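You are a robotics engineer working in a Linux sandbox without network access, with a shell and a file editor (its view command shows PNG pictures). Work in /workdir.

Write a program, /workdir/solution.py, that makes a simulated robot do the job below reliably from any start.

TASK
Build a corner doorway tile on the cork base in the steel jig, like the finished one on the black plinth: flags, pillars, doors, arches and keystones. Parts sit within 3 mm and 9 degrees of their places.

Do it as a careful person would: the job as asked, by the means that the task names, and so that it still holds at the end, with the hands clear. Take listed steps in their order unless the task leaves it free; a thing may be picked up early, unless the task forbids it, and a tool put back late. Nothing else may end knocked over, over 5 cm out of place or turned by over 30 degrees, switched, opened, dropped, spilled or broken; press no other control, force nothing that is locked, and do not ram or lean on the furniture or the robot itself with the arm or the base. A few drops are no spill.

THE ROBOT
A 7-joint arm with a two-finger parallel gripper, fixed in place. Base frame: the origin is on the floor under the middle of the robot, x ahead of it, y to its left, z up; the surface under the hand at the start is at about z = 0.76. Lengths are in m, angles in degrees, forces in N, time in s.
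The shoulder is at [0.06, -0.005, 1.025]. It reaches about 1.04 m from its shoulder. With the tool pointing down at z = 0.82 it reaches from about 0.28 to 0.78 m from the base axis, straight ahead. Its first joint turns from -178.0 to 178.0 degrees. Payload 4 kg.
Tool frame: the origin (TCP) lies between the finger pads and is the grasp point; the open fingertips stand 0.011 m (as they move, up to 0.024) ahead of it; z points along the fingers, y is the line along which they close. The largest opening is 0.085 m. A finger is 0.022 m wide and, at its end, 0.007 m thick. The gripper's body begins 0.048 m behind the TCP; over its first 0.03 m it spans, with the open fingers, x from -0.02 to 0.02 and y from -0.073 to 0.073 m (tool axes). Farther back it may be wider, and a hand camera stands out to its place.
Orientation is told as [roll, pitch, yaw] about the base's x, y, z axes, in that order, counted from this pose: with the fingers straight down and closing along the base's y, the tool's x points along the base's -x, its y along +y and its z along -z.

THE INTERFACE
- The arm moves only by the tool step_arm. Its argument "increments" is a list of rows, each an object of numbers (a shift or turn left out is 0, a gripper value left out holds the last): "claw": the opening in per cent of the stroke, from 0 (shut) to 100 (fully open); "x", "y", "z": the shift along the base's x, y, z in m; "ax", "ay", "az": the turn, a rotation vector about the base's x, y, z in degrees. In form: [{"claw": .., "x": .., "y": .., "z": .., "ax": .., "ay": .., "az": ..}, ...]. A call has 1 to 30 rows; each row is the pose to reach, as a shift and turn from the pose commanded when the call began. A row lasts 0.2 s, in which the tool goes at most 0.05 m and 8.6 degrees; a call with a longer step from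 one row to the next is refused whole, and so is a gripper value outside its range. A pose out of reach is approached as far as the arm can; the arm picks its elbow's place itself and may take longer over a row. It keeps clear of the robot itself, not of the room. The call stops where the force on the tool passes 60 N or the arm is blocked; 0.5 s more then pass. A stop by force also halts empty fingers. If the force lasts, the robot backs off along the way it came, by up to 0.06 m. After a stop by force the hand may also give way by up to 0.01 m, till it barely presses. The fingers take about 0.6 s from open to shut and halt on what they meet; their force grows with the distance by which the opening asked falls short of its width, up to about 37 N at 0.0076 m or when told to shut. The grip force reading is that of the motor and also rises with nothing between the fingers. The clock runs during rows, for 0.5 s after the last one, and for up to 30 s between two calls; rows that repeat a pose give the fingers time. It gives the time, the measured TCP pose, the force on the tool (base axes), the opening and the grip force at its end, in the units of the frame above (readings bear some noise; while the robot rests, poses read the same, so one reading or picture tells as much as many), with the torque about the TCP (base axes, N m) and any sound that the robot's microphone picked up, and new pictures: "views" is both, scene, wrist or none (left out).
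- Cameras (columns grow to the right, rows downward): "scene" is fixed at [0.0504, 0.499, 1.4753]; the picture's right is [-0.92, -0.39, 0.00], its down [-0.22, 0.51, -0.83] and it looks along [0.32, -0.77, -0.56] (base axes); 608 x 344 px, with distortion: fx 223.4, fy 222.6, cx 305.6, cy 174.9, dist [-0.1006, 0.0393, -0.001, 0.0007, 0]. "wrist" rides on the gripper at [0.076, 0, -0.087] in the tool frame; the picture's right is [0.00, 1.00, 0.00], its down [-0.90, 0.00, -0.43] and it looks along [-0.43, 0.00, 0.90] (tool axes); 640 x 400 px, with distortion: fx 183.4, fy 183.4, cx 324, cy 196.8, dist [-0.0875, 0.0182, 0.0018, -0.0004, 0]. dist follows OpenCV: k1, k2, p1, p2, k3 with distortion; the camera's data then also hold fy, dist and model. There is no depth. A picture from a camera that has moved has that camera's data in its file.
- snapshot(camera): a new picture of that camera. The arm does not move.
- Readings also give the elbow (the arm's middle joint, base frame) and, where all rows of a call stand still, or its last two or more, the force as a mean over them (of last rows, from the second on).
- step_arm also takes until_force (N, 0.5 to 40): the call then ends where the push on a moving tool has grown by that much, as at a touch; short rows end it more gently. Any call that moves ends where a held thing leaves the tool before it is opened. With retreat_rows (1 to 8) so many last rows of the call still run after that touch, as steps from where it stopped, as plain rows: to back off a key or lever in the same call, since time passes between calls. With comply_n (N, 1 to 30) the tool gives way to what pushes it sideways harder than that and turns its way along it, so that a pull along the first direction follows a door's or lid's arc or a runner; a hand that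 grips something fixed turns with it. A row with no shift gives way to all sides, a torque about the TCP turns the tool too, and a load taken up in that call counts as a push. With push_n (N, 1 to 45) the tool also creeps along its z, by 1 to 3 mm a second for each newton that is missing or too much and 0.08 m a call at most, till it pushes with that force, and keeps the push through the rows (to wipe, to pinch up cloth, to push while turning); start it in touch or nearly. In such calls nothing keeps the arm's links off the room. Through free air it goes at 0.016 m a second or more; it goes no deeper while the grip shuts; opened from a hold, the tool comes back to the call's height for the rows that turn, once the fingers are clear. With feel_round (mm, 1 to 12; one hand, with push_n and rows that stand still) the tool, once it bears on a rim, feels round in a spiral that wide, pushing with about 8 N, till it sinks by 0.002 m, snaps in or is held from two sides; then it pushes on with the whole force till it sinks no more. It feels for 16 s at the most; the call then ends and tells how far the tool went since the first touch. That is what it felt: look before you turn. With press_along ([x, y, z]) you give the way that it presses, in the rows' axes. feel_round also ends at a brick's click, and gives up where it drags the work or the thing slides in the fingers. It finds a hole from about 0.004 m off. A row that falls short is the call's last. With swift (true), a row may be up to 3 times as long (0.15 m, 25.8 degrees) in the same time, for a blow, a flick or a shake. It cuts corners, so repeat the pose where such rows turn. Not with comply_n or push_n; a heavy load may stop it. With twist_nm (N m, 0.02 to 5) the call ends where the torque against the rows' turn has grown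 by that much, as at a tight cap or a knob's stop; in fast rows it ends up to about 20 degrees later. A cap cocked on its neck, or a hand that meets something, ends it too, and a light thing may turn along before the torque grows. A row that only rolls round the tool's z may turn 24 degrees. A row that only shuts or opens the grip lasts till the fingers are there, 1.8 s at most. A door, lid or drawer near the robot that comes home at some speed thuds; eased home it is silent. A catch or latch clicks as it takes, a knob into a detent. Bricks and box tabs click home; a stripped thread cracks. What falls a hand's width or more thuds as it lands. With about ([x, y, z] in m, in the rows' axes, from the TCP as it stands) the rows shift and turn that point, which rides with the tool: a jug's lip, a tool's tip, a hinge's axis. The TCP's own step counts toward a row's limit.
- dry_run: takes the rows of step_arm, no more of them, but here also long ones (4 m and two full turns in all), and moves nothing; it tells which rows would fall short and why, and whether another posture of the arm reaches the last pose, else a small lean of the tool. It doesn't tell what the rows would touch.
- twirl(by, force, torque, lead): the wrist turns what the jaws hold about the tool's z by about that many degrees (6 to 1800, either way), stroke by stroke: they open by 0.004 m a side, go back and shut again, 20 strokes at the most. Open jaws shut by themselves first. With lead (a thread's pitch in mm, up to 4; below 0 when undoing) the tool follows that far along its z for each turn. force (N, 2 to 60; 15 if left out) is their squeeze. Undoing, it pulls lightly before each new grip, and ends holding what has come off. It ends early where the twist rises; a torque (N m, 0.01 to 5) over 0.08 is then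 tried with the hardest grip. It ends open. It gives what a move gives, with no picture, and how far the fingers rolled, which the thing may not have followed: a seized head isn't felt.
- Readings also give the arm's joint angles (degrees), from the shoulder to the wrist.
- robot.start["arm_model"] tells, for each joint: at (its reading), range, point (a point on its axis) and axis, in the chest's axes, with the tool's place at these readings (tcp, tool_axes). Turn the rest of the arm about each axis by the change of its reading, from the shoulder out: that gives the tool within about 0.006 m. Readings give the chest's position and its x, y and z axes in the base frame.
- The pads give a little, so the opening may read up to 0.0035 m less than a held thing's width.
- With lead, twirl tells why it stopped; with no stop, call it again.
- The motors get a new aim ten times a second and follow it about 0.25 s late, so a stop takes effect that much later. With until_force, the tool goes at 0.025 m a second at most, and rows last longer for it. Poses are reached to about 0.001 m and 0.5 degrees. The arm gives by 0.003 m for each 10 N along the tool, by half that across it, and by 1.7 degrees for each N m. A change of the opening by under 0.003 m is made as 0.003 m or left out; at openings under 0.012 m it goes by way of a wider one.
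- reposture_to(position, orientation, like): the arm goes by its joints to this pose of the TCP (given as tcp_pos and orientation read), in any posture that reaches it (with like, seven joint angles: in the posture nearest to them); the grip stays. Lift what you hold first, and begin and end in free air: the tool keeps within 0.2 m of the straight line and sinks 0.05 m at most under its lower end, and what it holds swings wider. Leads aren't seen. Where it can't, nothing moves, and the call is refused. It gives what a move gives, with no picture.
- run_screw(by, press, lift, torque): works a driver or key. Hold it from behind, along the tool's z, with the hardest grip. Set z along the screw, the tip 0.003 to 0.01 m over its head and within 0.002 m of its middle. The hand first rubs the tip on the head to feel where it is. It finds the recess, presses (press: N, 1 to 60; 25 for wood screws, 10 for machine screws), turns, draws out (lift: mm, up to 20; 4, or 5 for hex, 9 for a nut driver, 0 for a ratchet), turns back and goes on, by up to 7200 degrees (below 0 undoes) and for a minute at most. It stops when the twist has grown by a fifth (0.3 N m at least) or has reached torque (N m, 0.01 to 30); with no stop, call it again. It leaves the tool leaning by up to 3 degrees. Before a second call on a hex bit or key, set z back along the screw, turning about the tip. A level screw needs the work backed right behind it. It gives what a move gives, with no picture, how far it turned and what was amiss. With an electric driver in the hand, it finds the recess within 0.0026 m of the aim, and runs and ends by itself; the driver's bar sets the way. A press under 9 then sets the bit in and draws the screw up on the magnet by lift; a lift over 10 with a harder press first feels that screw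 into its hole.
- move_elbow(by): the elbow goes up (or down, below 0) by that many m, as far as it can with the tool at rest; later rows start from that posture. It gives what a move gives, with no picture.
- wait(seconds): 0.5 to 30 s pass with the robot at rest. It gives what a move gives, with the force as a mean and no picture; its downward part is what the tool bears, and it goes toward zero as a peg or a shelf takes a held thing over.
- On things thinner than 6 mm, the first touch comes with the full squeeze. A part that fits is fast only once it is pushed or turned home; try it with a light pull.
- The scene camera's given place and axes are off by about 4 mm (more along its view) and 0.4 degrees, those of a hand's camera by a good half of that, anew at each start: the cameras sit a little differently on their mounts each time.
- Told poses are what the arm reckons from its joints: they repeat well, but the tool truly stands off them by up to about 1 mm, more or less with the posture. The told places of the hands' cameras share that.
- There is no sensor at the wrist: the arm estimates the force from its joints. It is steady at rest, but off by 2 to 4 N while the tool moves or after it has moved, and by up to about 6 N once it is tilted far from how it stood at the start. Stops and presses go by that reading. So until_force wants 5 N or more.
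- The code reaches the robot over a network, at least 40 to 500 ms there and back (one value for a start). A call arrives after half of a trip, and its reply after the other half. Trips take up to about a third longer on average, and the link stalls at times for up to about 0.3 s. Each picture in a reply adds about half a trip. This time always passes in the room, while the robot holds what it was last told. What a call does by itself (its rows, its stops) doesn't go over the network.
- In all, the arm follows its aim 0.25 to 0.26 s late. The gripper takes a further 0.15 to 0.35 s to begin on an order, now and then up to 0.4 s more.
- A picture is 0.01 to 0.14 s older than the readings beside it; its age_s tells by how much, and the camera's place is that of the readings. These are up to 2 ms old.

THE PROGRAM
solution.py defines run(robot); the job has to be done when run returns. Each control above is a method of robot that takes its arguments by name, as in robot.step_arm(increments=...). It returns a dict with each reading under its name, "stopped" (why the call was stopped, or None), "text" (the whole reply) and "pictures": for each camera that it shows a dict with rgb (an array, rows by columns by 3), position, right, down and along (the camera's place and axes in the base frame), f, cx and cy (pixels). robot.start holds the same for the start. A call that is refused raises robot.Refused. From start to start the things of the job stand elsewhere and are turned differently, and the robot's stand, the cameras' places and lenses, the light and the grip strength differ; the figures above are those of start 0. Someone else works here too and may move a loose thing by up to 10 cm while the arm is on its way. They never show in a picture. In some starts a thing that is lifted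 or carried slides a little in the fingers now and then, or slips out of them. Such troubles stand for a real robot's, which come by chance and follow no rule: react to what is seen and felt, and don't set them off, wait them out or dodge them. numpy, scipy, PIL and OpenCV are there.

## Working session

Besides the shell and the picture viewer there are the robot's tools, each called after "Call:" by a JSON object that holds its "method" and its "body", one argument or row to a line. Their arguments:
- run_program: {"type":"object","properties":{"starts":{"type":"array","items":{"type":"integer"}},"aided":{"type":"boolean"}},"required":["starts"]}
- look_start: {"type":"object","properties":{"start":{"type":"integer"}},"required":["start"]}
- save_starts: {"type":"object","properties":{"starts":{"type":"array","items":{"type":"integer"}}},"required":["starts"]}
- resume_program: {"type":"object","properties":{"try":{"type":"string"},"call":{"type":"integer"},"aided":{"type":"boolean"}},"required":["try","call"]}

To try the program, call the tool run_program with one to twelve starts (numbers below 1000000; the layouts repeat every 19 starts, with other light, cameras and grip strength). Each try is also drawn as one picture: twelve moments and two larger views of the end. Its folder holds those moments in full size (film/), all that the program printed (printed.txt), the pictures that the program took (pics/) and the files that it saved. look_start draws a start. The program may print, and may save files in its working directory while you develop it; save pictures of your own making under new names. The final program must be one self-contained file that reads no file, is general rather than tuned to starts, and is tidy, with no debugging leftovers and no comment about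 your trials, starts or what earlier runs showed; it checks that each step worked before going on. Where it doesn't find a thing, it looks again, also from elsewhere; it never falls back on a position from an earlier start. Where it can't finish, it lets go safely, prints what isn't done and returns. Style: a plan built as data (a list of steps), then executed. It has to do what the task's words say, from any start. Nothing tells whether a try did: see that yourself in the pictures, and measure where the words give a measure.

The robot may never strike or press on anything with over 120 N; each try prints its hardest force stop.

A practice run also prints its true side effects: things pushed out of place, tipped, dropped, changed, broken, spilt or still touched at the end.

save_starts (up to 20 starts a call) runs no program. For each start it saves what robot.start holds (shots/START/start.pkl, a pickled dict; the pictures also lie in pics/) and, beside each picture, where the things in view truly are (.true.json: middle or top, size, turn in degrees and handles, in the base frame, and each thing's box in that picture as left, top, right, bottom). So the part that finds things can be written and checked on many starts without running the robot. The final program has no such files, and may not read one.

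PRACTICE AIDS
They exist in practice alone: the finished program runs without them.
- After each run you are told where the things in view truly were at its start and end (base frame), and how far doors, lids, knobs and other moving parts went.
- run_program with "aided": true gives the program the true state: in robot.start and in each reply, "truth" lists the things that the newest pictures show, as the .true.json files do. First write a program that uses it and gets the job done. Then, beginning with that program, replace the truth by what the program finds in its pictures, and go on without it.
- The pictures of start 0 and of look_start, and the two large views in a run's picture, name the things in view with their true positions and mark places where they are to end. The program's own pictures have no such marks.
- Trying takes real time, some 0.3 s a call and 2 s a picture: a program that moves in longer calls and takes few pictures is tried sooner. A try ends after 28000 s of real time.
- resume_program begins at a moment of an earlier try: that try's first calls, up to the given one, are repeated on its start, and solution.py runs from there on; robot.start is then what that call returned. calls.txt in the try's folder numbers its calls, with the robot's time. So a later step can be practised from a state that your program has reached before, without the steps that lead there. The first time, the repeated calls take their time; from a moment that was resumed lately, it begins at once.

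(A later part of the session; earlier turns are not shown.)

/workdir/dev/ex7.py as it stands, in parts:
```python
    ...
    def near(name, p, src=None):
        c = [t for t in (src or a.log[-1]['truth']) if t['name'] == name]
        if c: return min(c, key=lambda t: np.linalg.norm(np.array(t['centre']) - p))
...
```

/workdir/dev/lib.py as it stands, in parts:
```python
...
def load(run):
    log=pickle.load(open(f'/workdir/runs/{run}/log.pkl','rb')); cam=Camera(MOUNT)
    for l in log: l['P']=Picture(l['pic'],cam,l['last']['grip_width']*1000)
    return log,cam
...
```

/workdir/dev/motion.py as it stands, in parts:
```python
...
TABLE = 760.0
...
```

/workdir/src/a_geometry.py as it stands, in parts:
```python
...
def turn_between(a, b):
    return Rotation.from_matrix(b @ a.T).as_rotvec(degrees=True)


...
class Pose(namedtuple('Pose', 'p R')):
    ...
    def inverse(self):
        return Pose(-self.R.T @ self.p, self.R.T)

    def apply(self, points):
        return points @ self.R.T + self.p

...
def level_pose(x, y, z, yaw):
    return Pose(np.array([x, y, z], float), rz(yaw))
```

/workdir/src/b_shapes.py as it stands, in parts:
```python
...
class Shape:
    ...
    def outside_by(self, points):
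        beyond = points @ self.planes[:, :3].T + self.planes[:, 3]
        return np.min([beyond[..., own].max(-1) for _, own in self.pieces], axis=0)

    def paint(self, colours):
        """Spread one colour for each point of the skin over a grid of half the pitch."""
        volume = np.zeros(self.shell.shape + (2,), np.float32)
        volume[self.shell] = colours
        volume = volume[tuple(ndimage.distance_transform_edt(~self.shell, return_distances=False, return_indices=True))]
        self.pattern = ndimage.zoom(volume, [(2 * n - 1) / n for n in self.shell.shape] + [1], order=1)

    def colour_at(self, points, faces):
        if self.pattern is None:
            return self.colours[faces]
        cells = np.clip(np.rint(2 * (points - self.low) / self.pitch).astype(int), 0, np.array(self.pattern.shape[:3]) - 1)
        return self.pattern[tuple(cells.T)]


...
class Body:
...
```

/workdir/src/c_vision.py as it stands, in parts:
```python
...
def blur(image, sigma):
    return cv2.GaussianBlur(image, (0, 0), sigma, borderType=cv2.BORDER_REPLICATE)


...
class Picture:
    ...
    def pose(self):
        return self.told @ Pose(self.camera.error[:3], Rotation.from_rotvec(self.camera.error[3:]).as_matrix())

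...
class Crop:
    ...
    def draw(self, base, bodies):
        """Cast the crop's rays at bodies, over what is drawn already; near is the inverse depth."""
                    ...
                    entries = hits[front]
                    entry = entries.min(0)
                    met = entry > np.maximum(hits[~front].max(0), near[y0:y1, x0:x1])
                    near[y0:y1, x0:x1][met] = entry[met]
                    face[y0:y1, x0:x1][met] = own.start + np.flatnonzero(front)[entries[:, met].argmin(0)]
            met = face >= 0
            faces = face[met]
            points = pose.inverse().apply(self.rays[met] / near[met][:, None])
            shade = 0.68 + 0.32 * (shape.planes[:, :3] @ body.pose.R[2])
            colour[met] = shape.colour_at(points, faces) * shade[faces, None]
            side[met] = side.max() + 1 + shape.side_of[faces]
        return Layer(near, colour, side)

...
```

```bash
cd /workdir && mkdir -p data && sed -i "s#^pickle.dump(OBS.*#for kind in {o['kind'] for o in OBS}: pickle.dump([o for o in OBS if o['kind']==kind],open(f'/workdir/data/obs_{kind}.pkl','wb'))#" dev/collect.py && rm /tmp/obs.pkl && python3 dev/collect.py >/dev/null && cat > dev/learn.py <<'E'
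exec(open('/workdir/dev/lib.py').read())
def initial(sh):
    beyond=sh.skin@sh.planes[:,:3].T+sh.planes[:,3]
    k=np.argmin([beyond[:,own].max(-1) for _,own in sh.pieces],axis=0)
    return sh.colours[[sh.pieces[i][1].start for i in k]].copy()
def update(kind,OBS,col,smooth=0.0):
    sh=SHAPES[kind]; tree=cKDTree(sh.skin); n=len(sh.skin); acc=np.zeros((5,n))
    for o in OBS:
        if o.get('q',1)<o.get('qmin',0): continue
        c=o['crop']; b=Body(kind,o['pose']); L=c.draw(c.behind,[b]); own=(L.near>c.behind.near)&c.valid
        if own.sum()<30: continue
        sides,w,pr=L.side.ravel(),c.valid.ravel(),12/c.step**2
        g=np.clip((np.bincount(sides,w*c.seen[...,0].ravel())+pr)/(np.bincount(sides,w*blur(L.colour[...,0],c.blur).ravel())+pr),.5,1.6)
        G=np.float32(g)[L.side]; pred=blur(L.colour*G[...,None],c.blur)
        P=c.frame.apply(c.rays[own]/L.near[own][:,None]); pts=b.pose.inverse().apply(P)
        dist,idx=tree.query(pts,k=3); k=np.exp(-dist**2/.35)+1e-9; k/=k.sum(1,keepdims=True)
        ry_=np.clip(np.log((c.seen[...,0]+.15)/(pred[...,0]+.15)),-.6,.6)[own]+.25*np.log(G[own])
        rw=np.clip(c.seen[...,1]/(c.seen[...,0]+.1)-pred[...,1]/(pred[...,0]+.1),-.5,.5)[own]
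        W=1/(c.blur*c.step)**3*o.get('w',1)
        for j,v in enumerate((np.ones(len(pts)),ry_,rw)): acc[j]+=W*np.bincount(idx.ravel(),(k*v[:,None]).ravel(),n)
    w0=np.percentile(acc[0][acc[0]>0],60)*.04
    y=col[:,0]*np.exp(acc[1]/(acc[0]+w0)); r=col[:,1]/col[:,0]+acc[2]/(acc[0]+w0)
    d,nb=tree.query(sh.skin,k=9); kk=np.exp(-d**2/1.2); kk/=kk.sum(1,keepdims=True)
    y=np.clip(np.exp((1-smooth)*np.log(y)+smooth*(np.log(y)[nb]*kk).sum(1)),.25,2.7); r=np.clip(.7*r+.3*(r[nb]*kk).sum(1),0.08,1.0)
    return np.c_[y,y*r].astype(np.float32),acc[0]/w0
def refit(kind,OBS,soft):
    for o in OBS:
        f=fit([Body(kind,o['pose'])],[o['crop']],ON_TABLE,soft); o['pose']=f.bodies[0].pose; o['q']=f.quality
    m=np.median([o['q'] for o in OBS])
    for o in OBS: o['qmin']=m-.2
def offsets(OBS):
    return np.array([np.r_[(o['truth'].inverse()@o['pose']).p[:2],turn_between(o['truth'].R,o['pose'].R)[2]] for o in OBS])
def faces(kind,scale=5):
    sh=SHAPES[kind]; ims=[]; pat=sh.pattern
    grid=sh.low+sh.pitch/2*np.moveaxis(np.indices(pat.shape[:3]),0,-1); ins=sh.outside_by(grid)<.3
    for ax,sg in ((2,-1),(2,1),(0,-1),(1,-1),(0,1),(1,1)):
        v,m=np.moveaxis(pat,ax,0)[::sg],np.moveaxis(ins,ax,0)[::sg]; im=np.take_along_axis(v,m.argmax(0)[None,...,None],0)[0]*m.any(0)[...,None]
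        y,w=im[...,0].T[::-1],im[...,1].T[::-1]; w=w-.14*y
        ims.append(cv2.copyMakeBorder(cv2.resize(np.clip(np.dstack([y-w*.6,y+w*.1,y+w*.5])*95,0,255).astype(np.uint8),None,fx=scale/2,fy=scale/2,interpolation=cv2.INTER_CUBIC),3,3,3,3,0))
    h=max(i.shape[0] for i in ims); return np.hstack([cv2.copyMakeBorder(i,0,h-i.shape[0],0,0,0) for i in ims])
if __name__=='__main__':
  for kind in sys.argv[1:]:
    OBS=pickle.load(open(f'/workdir/data/obs_{kind}.pkl','rb')); sh=SHAPES[kind]; col=initial(sh); sh.paint(col)
    for it in range(7):
        col,w=update(kind,OBS,col,.12); sh.paint(col)
        if it in (0,2,4,6):
            refit(kind,OBS,[1,.5,0] if it==0 else [0,0]); e=offsets(OBS); m=np.median(e,0)
            print(kind,it,'q',np.percentile([o['q'] for o in OBS],[5,50,95]),'off',m,'sd',1.48*np.median(np.abs(e-m),0),flush=True)
    pickle.dump((sh.skin,col,w),open(f'/workdir/data/tex_{kind}.pkl','wb')); pickle.dump([o['pose'] for o in OBS],open(f'/workdir/data/poses_{kind}.pkl','wb'))
    cv2.imwrite(f'/tmp/tex_{kind}.png',faces(kind))
E
(python3 dev/learn.py 'holed flag' 'plain flag' pillar keystone > /tmp/l1.txt & python3 dev/learn.py jamb arch door > /tmp/l2.txt; wait); cat /tmp/l1.txt /tmp/l2.txt; python3 -c "
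exec(open('/workdir/dev/lib.py').read())
I=[cv2.imread(f'/tmp/tex_{k}.png') for k in ('holed flag','plain flag','pillar','jamb','arch','keystone','door')]
def row(a):
    h=max(i.shape[0] for i in a); r=np.hstack([cv2.copyMakeBorder(i,0,h-i.shape[0],0,10,0) for i in a]); return cv2.copyMakeBorder(r,0,0,0,2000-r.shape[1],0)
cv2.imwrite('/tmp/a.png',np.vstack([row([I[0],I[5]]),row([I[1]]),row(I[2:4]),row([I[4]]),row([I[6]])]))"
```

```text
holed flag 0 q [0.67 0.75 0.86] off [-0.12  0.09 -0.11] sd [0.7  0.74 0.31]
holed flag 2 q [0.75 0.85 0.91] off [-0.1   0.1  -0.16] sd [0.69 0.77 0.31]
holed flag 4 q [0.76 0.86 0.91] off [-0.09  0.11 -0.17] sd [0.71 0.77 0.32]
holed flag 6 q [0.76 0.86 0.91] off [-0.08  0.12 -0.16] sd [0.72 0.77 0.3 ]
plain flag 0 q [0.7  0.82 0.87] off [ 0.04 -0.   -0.2 ] sd [0.78 0.75 0.44]
plain flag 2 q [0.78 0.87 0.91] off [ 0.04 -0.04 -0.22] sd [0.84 0.79 0.44]
plain flag 4 q [0.79 0.87 0.91] off [ 0.06 -0.08 -0.23] sd [0.88 0.79 0.44]
plain flag 6 q [0.79 0.87 0.91] off [ 0.07 -0.1  -0.21] sd [0.88 0.79 0.43]
pillar 0 q [0.54 0.68 0.82] off [0.08 0.21 0.28] sd [0.57 0.59 0.66]
pillar 2 q [0.58 0.73 0.85] off [0.1  0.25 0.21] sd [0.69 0.61 0.69]
pillar 4 q [0.59 0.74 0.85] off [0.1  0.28 0.18] sd [0.71 0.69 0.65]
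pillar 6 q [0.59 0.74 0.85] off [0.1  0.29 0.15] sd [0.74 0.72 0.63]
keystone 0 q [0.78 0.84 0.9 ] off [-0.1   0.18 -0.13] sd [0.4  0.52 0.62]
keystone 2 q [0.78 0.85 0.9 ] off [-0.14  0.24 -0.14] sd [0.53 0.57 0.67]
keystone 4 q [0.78 0.84 0.9 ] off [-0.14  0.29 -0.19] sd [0.55 0.63 0.74]
keystone 6 q [0.78 0.84 0.89] off [-0.15  0.31 -0.2 ] sd [0.58 0.68 0.8 ]
jamb 0 q [0.55 0.73 0.83] off [-0.04 -0.06 -0.22] sd [0.73 0.59 0.93]
jamb 2 q [0.62 0.76 0.84] off [-0.05 -0.05 -0.19] sd [0.77 0.64 0.88]
jamb 4 q [0.63 0.76 0.84] off [-0.05 -0.03 -0.24] sd [0.8  0.69 0.84]
jamb 6 q [0.62 0.76 0.84] off [-0.07 -0.01 -0.23] sd [0.82 0.73 0.81]
arch 0 q [0.63 0.76 0.85] off [0.07 0.   0.07] sd [0.64 0.89 0.49]
arch 2 q [0.7  0.81 0.89] off [0.07 0.   0.1 ] sd [0.66 1.04 0.48]
arch 4 q [0.7  0.81 0.89] off [0.09 0.04 0.1 ] sd [0.67 1.11 0.51]
arch 6 q [0.7  0.81 0.89] off [0.1  0.06 0.1 ] sd [0.71 1.13 0.52]
door 0 q [0.48 0.62 0.74] off [-0.17 -0.1   0.13] sd [0.54 0.75 0.56]
door 2 q [0.49 0.64 0.76] off [-0.19 -0.13  0.15] sd [0.67 0.88 0.61]
door 4 q [0.49 0.64 0.77] off [-0.2  -0.17  0.13] sd [0.71 0.93 0.6 ]
door 6 q [0.48 0.64 0.77] off [-0.21 -0.19  0.16] sd [0.74 0.96 0.61]
```

View /tmp/a.png

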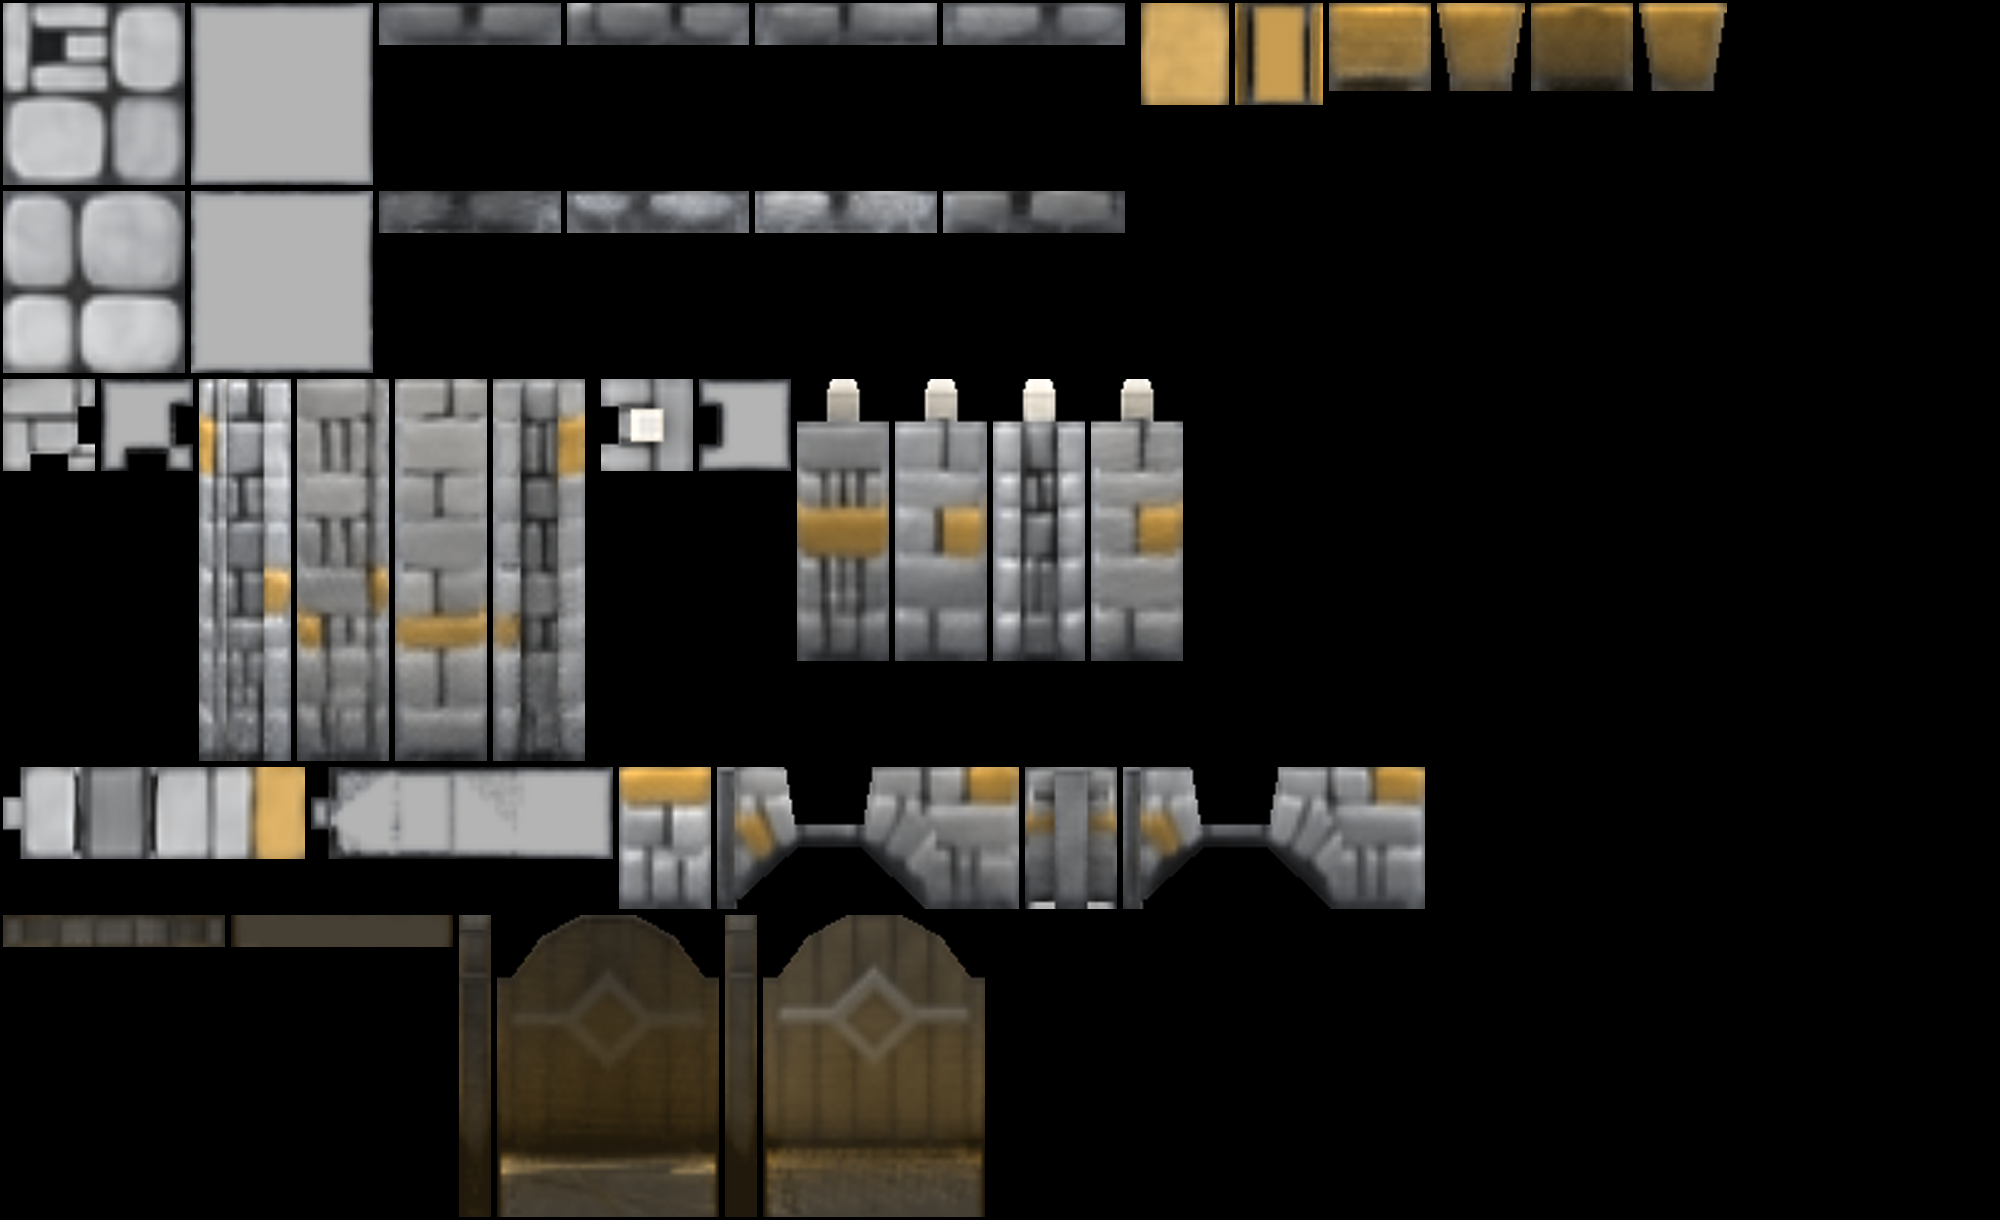

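```bash
cd /workdir && python3 - <<'E'
s=open('src/c_vision.py').read()
s=s.replace("""            shade = 0.68 + 0.32 * (shape.planes[:, :3] @ body.pose.R[2])
            colour[met] = shape.colour_at(points, faces) * shade[faces, None]
""","""            height = np.maximum(points @ body.pose.R[2] + body.pose.p[2] - TABLE, 0)
            aside = 1 - (shape.planes[:, :3] @ body.pose.R[2])[faces]
            shade = np.maximum(0.25, 1 - aside * (0.34 + 0.25 * np.exp(-height / 7)))
            colour[met] = shape.colour_at(points, faces) * shade[:, None]
""")
open('src/c_vision.py','w').write(s)
s=open('dev/learn.py').read()
s=s.replace("def faces(","""def pin(kind,OBS,apply=True):
    A=[];b=[];e=offsets(OBS)
    for o,v in zip(OBS,e):
        d=o['truth'].inverse().apply(o['crop'].frame.p)-SHAPES[kind].centre; A+=[[1,0,d[0]/d[2]],[0,1,d[1]/d[2]]]; b+=list(v[:2])
    A,b=np.array(A),np.array(b); w=np.repeat([o['tool'].R[2,2]<-.99 for o in OBS],2)*1.0; w0=w.copy()
    for _ in range(5):
        x=np.linalg.lstsq(A*w[:,None],b*w,rcond=None)[0]; w=w0/np.sqrt(1+((b-A@x)/.7)**2)
    r=(b-A@x).reshape(-1,2); yaw=np.median(e[:,2]); v=w0[::2]>0
    if apply:
        for o,d,a in zip(OBS,r,e[:,2]): o['pose']=o['truth']@level_pose(*d,0,a-yaw)
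    return 'off',x[:2],round(yaw,2),'radial',round(x[2],2),'sd',1.48*np.median(np.abs(r[v]),0),round(1.48*np.median(np.abs(e[v,2]-yaw)),2)
def faces(""")
a=s.index("    for it in range(7):"); b=s.index("    pickle.dump((sh.skin")
s=s[:a]+"""    for it in range(7):
        if kind not in ('door','keystone','holder'): col,w=update(kind,OBS,col,.12); sh.paint(col)
        else: w=None
        if it in (0,2,4,6):
            refit(kind,OBS,[1,.5,0] if it==0 else [0,0,0])
            print(kind,it,'q',np.percentile([o['q'] for o in OBS],[5,50,95]),*pin(kind,OBS),flush=True)
            if w is None: break
"""+s[b:]
open('dev/learn.py','w').write(s)
E
(python3 dev/learn.py 'holed flag' 'plain flag' pillar keystone > /tmp/l1.txt & python3 dev/learn.py jamb arch door > /tmp/l2.txt; wait); cat /tmp/l1.txt /tmp/l2.txt
```

```text
holed flag 0 q [0.67 0.75 0.86] off [-0.25  0.05] -0.12 radial 1.37 sd [0.57 0.42] 0.3
holed flag 2 q [0.73 0.83 0.9 ] off [-0.02 -0.05] -0.07 radial 1.31 sd [0.58 0.43] 0.28
holed flag 4 q [0.74 0.83 0.9 ] off [ 0.   -0.06] -0.03 radial 1.3 sd [0.56 0.42] 0.29
holed flag 6 q [0.74 0.84 0.9 ] off [ 0.   -0.05] -0.03 radial 1.29 sd [0.56 0.43] 0.27
plain flag 0 q [0.7  0.82 0.87] off [-0.12  0.  ] -0.15 radial 1.4 sd [0.47 0.56] 0.45
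plain flag 2 q [0.76 0.86 0.91] off [0.01 0.14] -0.13 radial 1.31 sd [0.41 0.62] 0.35
plain flag 4 q [0.76 0.87 0.91] off [0.01 0.15] -0.01 radial 1.29 sd [0.42 0.63] 0.4
plain flag 6 q [0.77 0.87 0.91] off [0.01 0.15] -0.02 radial 1.28 sd [0.42 0.63] 0.41
pillar 0 q [0.53 0.69 0.82] off [0.12 0.22] 0.26 radial 0.99 sd [0.35 0.44] 0.59
pillar 2 q [0.57 0.71 0.84] off [0.12 0.13] 0.16 radial 0.58 sd [0.38 0.46] 0.68
pillar 4 q [0.57 0.71 0.84] off [0.1  0.11] 0.24 radial 0.47 sd [0.38 0.45] 0.77
pillar 6 q [0.57 0.71 0.84] off [0.09 0.1 ] 0.14 radial 0.43 sd [0.39 0.46] 0.84
keystone 0 q [0.75 0.83 0.9 ] off [-0.1   0.23] -0.48 radial 0.86 sd [0.33 0.4 ] 0.64
jamb 0 q [0.55 0.73 0.82] off [ 0.08 -0.11] -0.24 radial 0.96 sd [0.5  0.46] 0.96
jamb 2 q [0.6  0.75 0.84] off [-0.   -0.06] -0.08 radial 0.58 sd [0.49 0.48] 0.97
jamb 4 q [0.61 0.75 0.84] off [-0.02 -0.05] -0.2 radial 0.51 sd [0.49 0.47] 1.07
jamb 6 q [0.61 0.75 0.84] off [-0.01 -0.05] -0.16 radial 0.48 sd [0.5  0.47] 1.03
arch 0 q [0.64 0.76 0.85] off [ 0.02 -0.05] 0.08 radial 1.39 sd [0.37 0.54] 0.47
arch 2 q [0.68 0.78 0.87] off [-0.   -0.02] 0.04 radial 0.87 sd [0.39 0.55] 0.48
arch 4 q [0.68 0.78 0.87] off [-0.   -0.01] 0.04 radial 0.78 sd [0.39 0.57] 0.5
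arch 6 q [0.67 0.78 0.87] off [ 0.   -0.01] 0.03 radial 0.75 sd [0.38 0.57] 0.49
door 0 q [0.19 0.46 0.61] off [-0.08 -0.15] 0.12 radial 1.18 sd [0.5  0.46] 0.49
```

```bash
cd /workdir; ls -la src dev data runs | head -100; cat src/a_geometry.py src/b_shapes.py
```

```text
data:
total 1075792
drwxr-xr-x 2 agent agent      4096 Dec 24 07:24 .
drwxr-xr-x 9 agent agent      4096 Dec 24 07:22 ..
-rw-r--r-- 1 agent agent 192999047 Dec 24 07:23 obs_arch.pkl
-rw-r--r-- 1 agent agent 220389751 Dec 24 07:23 obs_door.pkl
-rw-r--r-- 1 agent agent 212179413 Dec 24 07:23 obs_holder.pkl
-rw-r--r-- 1 agent agent 124642173 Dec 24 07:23 obs_holed flag.pkl
-rw-r--r-- 1 agent agent 154677442 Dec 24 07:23 obs_jamb.pkl
-rw-r--r-- 1 agent agent  42916172 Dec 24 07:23 obs_keystone.pkl
-rw-r--r-- 1 agent agent 116292834 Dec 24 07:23 obs_pillar.pkl
-rw-r--r-- 1 agent agent  36009270 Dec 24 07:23 obs_plain flag.pkl
-rw-r--r-- 1 agent agent     40812 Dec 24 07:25 poses_arch.pkl
-rw-r--r-- 1 agent agent     39500 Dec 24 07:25 poses_door.pkl
-rw-r--r-- 1 agent agent     39828 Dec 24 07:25 poses_holed flag.pkl
-rw-r--r-- 1 agent agent     37860 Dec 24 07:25 poses_jamb.pkl
-rw-r--r-- 1 agent agent     27856 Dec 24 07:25 poses_keystone.pkl
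-rw-r--r-- 1 agent agent     18344 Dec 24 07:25 poses_pillar.pkl
-rw-r--r-- 1 agent agent     11620 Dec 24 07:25 poses_plain flag.pkl
-rw-r--r-- 1 agent agent    226589 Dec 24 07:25 tex_arch.pkl
-rw-r--r-- 1 agent agent    191852 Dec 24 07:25 tex_door.pkl
-rw-r--r-- 1 agent agent    150109 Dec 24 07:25 tex_holed flag.pkl
-rw-r--r-- 1 agent agent    176829 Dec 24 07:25 tex_jamb.pkl
-rw-r--r-- 1 agent agent     55587 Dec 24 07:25 tex_keystone.pkl
-rw-r--r-- 1 agent agent    276669 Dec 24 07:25 tex_pillar.pkl
-rw-r--r-- 1 agent agent    150109 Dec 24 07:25 tex_plain flag.pkl

dev:
total 80
drwxr-xr-x 2 agent agent 4096 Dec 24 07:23 .
drwxr-xr-x 9 agent agent 4096 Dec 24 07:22 ..
-rw-r--r-- 1 agent agent 2837 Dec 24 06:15 base.py
-rw-r--r-- 1 agent agent 1356 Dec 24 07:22 collect.py
-rw-r--r-- 1 agent agent  782 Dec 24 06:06 ex1.py
-rw-r--r-- 1 agent agent 1193 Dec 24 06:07 ex2.py
-rw-r--r-- 1 agent agent 1535 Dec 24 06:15 ex3.py
-rw-r--r-- 1 agent agent 3782 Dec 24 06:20 ex4.py
-rw-r--r-- 1 agent agent 2151 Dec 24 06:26 ex5.py
-rw-r--r-- 1 agent agent 2691 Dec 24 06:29 ex6.py
-rw-r--r-- 1 agent agent 5313 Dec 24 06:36 ex7.py
-rw-r--r-- 1 agent agent 3879 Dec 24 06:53 ex8.py
-rw-r--r-- 1 agent agent 3790 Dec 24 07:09 ex9.py
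-rw-r--r-- 1 agent agent  358 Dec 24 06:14 layouts.py
-rw-r--r-- 1 agent agent 4348 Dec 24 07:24 learn.py
-rw-r--r-- 1 agent agent 2075 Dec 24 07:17 lib.py
-rw-r--r-- 1 agent agent 3880 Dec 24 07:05 motion.py
-rw-r--r-- 1 agent agent 3432 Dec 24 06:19 sheet.py

runs:
total 112
drwxr-xr-x 28 agent agent 4096 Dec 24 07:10 .
drwxr-xr-x  9 agent agent 4096 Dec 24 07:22 ..
drwxr-xr-x  3 agent agent 4096 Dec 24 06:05 002_start2
drwxr-xr-x  4 agent agent 4096 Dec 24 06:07 003_start12
drwxr-xr-x  4 agent agent 4096 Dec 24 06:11 004_start12
drwxr-xr-x  4 agent agent 4096 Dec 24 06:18 005_start12
drwxr-xr-x  4 agent agent 4096 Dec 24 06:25 006_start12
drwxr-xr-x  4 agent agent 4096 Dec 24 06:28 007_start0
drwxr-xr-x  4 agent agent 4096 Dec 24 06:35 008_start0
drwxr-xr-x  4 agent agent 4096 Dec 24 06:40 009_start1
drwxr-xr-x  4 agent agent 4096 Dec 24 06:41 009_start10
drwxr-xr-x  4 agent agent 4096 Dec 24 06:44 009_start3
drwxr-xr-x  4 agent agent 4096 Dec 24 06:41 009_start4
drwxr-xr-x  4 agent agent 4096 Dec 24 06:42 009_start6
drwxr-xr-x  4 agent agent 4096 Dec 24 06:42 009_start8
drwxr-xr-x  4 agent agent 4096 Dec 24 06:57 010_start0
drwxr-xr-x  4 agent agent 4096 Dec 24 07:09 011_start100
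drwxr-xr-x  4 agent agent 4096 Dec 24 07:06 011_start101
drwxr-xr-x  4 agent agent 4096 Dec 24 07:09 011_start102
drwxr-xr-x  4 agent agent 4096 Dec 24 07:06 011_start103
drwxr-xr-x  4 agent agent 4096 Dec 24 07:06 011_start104
drwxr-xr-x  4 agent agent 4096 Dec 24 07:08 011_start105
drwxr-xr-x  4 agent agent 4096 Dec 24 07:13 012_start101
drwxr-xr-x  4 agent agent 4096 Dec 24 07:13 012_start106
drwxr-xr-x  4 agent agent 4096 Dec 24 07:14 012_start107
drwxr-xr-x  4 agent agent 4096 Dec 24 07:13 012_start112
drwxr-xr-x  4 agent agent 4096 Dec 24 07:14 012_start114
drwxr-xr-x  4 agent agent 4096 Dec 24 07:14 012_start115

src:
total 36
drwxr-xr-x 2 agent agent  4096 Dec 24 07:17 .
drwxr-xr-x 9 agent agent  4096 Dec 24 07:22 ..
-rw-r--r-- 1 agent agent  2195 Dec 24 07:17 a_geometry.py
-rw-r--r-- 1 agent agent  6419 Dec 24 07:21 b_shapes.py
-rw-r--r-- 1 agent agent 12319 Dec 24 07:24 c_vision.py
import base64
import bz2
import itertools
import math
from collections import namedtuple

import cv2
import numpy as np
from scipy import ndimage
from scipy.spatial import ConvexHull, cKDTree
from scipy.spatial.transform import Rotation

TABLE = 760.0
X, Y, UP = np.eye(3)
FLAT = np.array([1.0, 1.0, 0.0])


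# ---------------------------------------------------------------- geometry

def turn(vector):
    return Rotation.from_rotvec(vector, degrees=True).as_matrix()


def rz(angle):
    c, s = math.cos(math.radians(angle)), math.sin(math.radians(angle))
    return np.array([[c, -s, 0], [s, c, 0], [0, 0, 1.0]])


def ry(angle):
    c, s = math.cos(math.radians(angle)), math.sin(math.radians(angle))
    return np.array([[c, 0, s], [0, 1.0, 0], [-s, 0, c]])


def turn_between(a, b):
    return Rotation.from_matrix(b @ a.T).as_rotvec(degrees=True)


def length(v):
    return float(np.linalg.norm(v))


def unit(v):
    return v / length(v)


def heading(v):
    return math.degrees(math.atan2(v[1], v[0]))


def angle_between(a, b):
    return math.degrees(math.atan2(length(np.cross(a, b)), a @ b))


def wrap(angle, period=360.0):
    return (angle + period / 2) % period - period / 2


def at_height(p, z):
    return np.array([p[0], p[1], z], float)


def aligning(a, b):
    """The shortest turn that takes the direction a to b."""
    axis = np.cross(a, b)
    if length(axis) < 1e-6:
        axis = np.cross(a, np.roll(np.abs(a), 1) + 0.0)
    return turn(unit(axis) * angle_between(a, b))


class Pose(namedtuple('Pose', 'p R')):
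    def __matmul__(self, other):
        return Pose(self.p + self.R @ other.p, self.R @ other.R)

    def inverse(self):
        return Pose(-self.R.T @ self.p, self.R.T)

    def apply(self, points):
        return points @ self.R.T + self.p

    def shifted(self, by):
        return Pose(self.p + by, self.R)

    def twisted(self, twist, about):
        """Shifted by twist[:3] and turned by twist[3:] (radians) about a point."""
        R = Rotation.from_rotvec(twist[3:]).as_matrix()
        return Pose(about + twist[:3] + R @ (self.p - about), R @ self.R)


def level_pose(x, y, z, yaw):
    return Pose(np.array([x, y, z], float), rz(yaw))


# ---------------------------------------------------------------- the things
# Colours are (brightness, warmth), both counted in the brightness of the mat.

MAT, STONE, OCHRE, CREAM = (1.0, 0.0), (1.9, 0.27), (1.55, 1.35), (2.3, 0.65)
STEEL, BLACK, CORK, BEECH, OAK = (2.4, 0.37), (0.5, 0.1), (1.65, 1.15), (1.5, 1.0), (0.65, 0.25)


def box(x, y, z, colour=STONE):
    return np.array(list(itertools.product(x, y, z)), float), colour


def prism(outline, half_depth, colour=STONE):
    return np.array([(x, y, z) for x, z in outline for y in (-half_depth, half_depth)], float), colour


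def peg(x, y, foot, top, colour=CREAM):
    rings = ((3.1, foot), (3.1, top - 3), (2.2, top))
    return np.array([(x + a * r, y + b * r, z) for r, z in rings for a in (-1, 1) for b in (-1, 1)]), colour


def stud(x, y, foot, top):
    return np.array([(x, y, z) + rz(a) @ X * 2.9 for a in range(0, 360, 45) for z in (foot, top)]), STEEL


def around(*pieces):
    return [(corners @ rz(a).T, colour) for corners, colour in pieces for a in (0, 90, 180, 270)]


PIECES = {
    'plain flag': [box((-18.2, 18.2), (-18.2, 18.2), (0, 8.5))],
    'holed flag': [box((-18.2, 18.2), (-18.2, 18.2), (0, 8.5))],
    'pillar': [box((-9.2, 5.6), (-5.6, 9.2), (0, 75.5)), box((5.6, 9.2), (4.2, 9.2), (0, 75.5)),
               box((-9.2, -4.2), (-9.2, -5.6), (0, 75.5)), box((4.2, 9.2), (-9.2, -4.2), (0, 75.5))],
    'jamb': [box((-5.6, 9.2), (-9.2, 9.2), (0, 47.5)), box((-9.2, -5.6), (4.2, 9.2), (0, 47.5)),
             box((-9.2, -5.6), (-9.2, -4.2), (0, 47.5)), peg(0, 0, 47.5, 56)],
    'door': [box((-21.8, 21.8), (-2.8, 2.8), (0, 47), OAK),
             prism([(-19, 47), (19, 47), (13, 55.3), (5, 59.5), (-5, 59.5), (-13, 55.3)], 2.8, OAK)],
    'arch': [prism([(-26.5, 1.5), (-14.3, 12.3), (-17, 27.5), (-26.5, 27.5)], 9.2),
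             prism([(-1.7, 12.3), (11.5, 0), (29.5, 0), (29.5, 27.5), (1, 27.5)], 9.2),
             box((-14.5, -1.5), (-9.2, 9.2), (12.3, 16)), box((-30, -26.5), (-2.9, 2.9), (0, 27.5))],
    'keystone': [prism([(-5.7, 0), (5.7, 0), (8.5, 16.6), (-8.5, 16.6)], 10.2, OCHRE)],
    'holder': [box((-30, 30), (-43, 43), (0, 5), BEECH), box((-30, 30), (-17.2, 17.2), (5, 19), BEECH),
               box((-30, 30), (24.8, 43), (5, 19), BEECH), box((-30, 30), (-43, -24.8), (5, 19), BEECH)],
    'jig': [box((-59.9, 59.9), (-59.9, 59.9), (0, 6.4), STEEL), box((-38, 38), (-38, 38), (6.4, 12), CORK),
            *around(box((38, 49.8), (-13.8, 13.8), (6.4, 9.6), BLACK), stud(45, 0, 9.6, 10.9)),
            peg(-28.5, 28.5, 12, 33), peg(28.5, 28.5, 12, 33), peg(-28.5, -28.5, 12, 33), peg(19, -19, 12, 16.6)],
}


class Shape:
    """A solid made of convex pieces, with its stones' pattern where it has one."""

    def __init__(self, kind):
        self.pieces, sides, planes, colours, side_of = [], {}, [], [], []
        for corners, colour in PIECES[kind]:
            own = np.unique(ConvexHull(corners).equations.round(4) + 0.0, axis=0)
            self.pieces.append((corners, slice(len(planes), len(planes) + len(own))))
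            for plane in own:
                planes.append(plane)
                colours.append(colour)
                side_of.append(sides.setdefault((colour, *plane[:3].round()), len(sides)))
        self.planes, self.colours, self.side_of = np.array(planes), np.float32(colours), np.array(side_of)
        self.corners = np.vstack([corners for corners, _ in self.pieces])
        self.low, self.high = self.corners.min(0), self.corners.max(0)
        self.centre = (self.low + self.high) / 2
        self.radius = np.linalg.norm(self.corners - self.centre, axis=1).max()
        self.pattern = None
        if kind not in ('jig', 'holder'):
            counts = np.round(self.high - self.low).astype(int) + 1
            self.pitch = (self.high - self.low) / (counts - 1)
            grid = self.low + self.pitch * np.moveaxis(np.indices(counts), 0, -1)
            inside = self.outside_by(grid) < 0.5
            self.shell = inside & ~ndimage.binary_erosion(inside)
            self.skin = grid[self.shell]

    def outside_by(self, points):
        beyond = points @ self.planes[:, :3].T + self.planes[:, 3]
        return np.min([beyond[..., own].max(-1) for _, own in self.pieces], axis=0)

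    def paint(self, colours):
        """Spread one colour for each point of the skin over a grid of half the pitch."""
        volume = np.zeros(self.shell.shape + (2,), np.float32)
        volume[self.shell] = colours
        volume = volume[tuple(ndimage.distance_transform_edt(~self.shell, return_distances=False, return_indices=True))]
        self.pattern = ndimage.zoom(volume, [(2 * n - 1) / n for n in self.shell.shape] + [1], order=1)

    def colour_at(self, points, faces):
        if self.pattern is None:
            return self.colours[faces]
        cells = np.clip(np.rint(2 * (points - self.low) / self.pitch).astype(int), 0, np.array(self.pattern.shape[:3]) - 1)
        return self.pattern[tuple(cells.T)]


SHAPES = {kind: Shape(kind) for kind in PIECES}


class Body:
    def __init__(self, kind, pose):
        self.kind, self.shape, self.pose = kind, SHAPES[kind], pose

    @property
    def centre(self):
        return self.pose.apply(self.shape.centre)

    @property
    def corners(self):
        return self.pose.apply(self.shape.corners)

    def at(self, pose):
        return Body(self.kind, pose)


def tip_ahead(opening):
    """How far the fingertips stand ahead of the TCP."""
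    return math.sqrt(57.15 ** 2 - (opening / 2 - 5) ** 2) - 33.1


def hand_boxes(opening):
    """The hand as boxes in the tool's frame: fingers, linkage and palm, then camera and wrist."""
    h, t = opening / 2, tip_ahead(opening)
    finger = [((-11, 11), (h, h + 7.5), (t - 20, t)), ((-12, 12), (h, h + 14), (t - 38, t - 20)),
              ((-19, 19), (min(h, 8), h + 32), (t - 62, t - 38))]
    rest = [((-20, 20), (-73, 73), (-95, t - 62)), ((-38, 38), (-46, 46), (-160, -78)),
            ((38, 106), (-23, 23), (-135, -76)), ((-48, 100), (-48, 48), (-310, -150))]
    return finger + [(x, (-y[1], -y[0]), z) for x, y, z in finger] + rest


def box_points(spans, pitch):
    """Points all over the faces of a box."""
    axes = [np.linspace(a, b, 2 + int((b - a) / pitch)) for a, b in spans]
    grid = np.stack(np.meshgrid(*axes, indexing='ij'), -1)
    shell = np.ones(grid.shape[:3], bool)
    shell[1:-1, 1:-1, 1:-1] = False
    return grid[shell]
```

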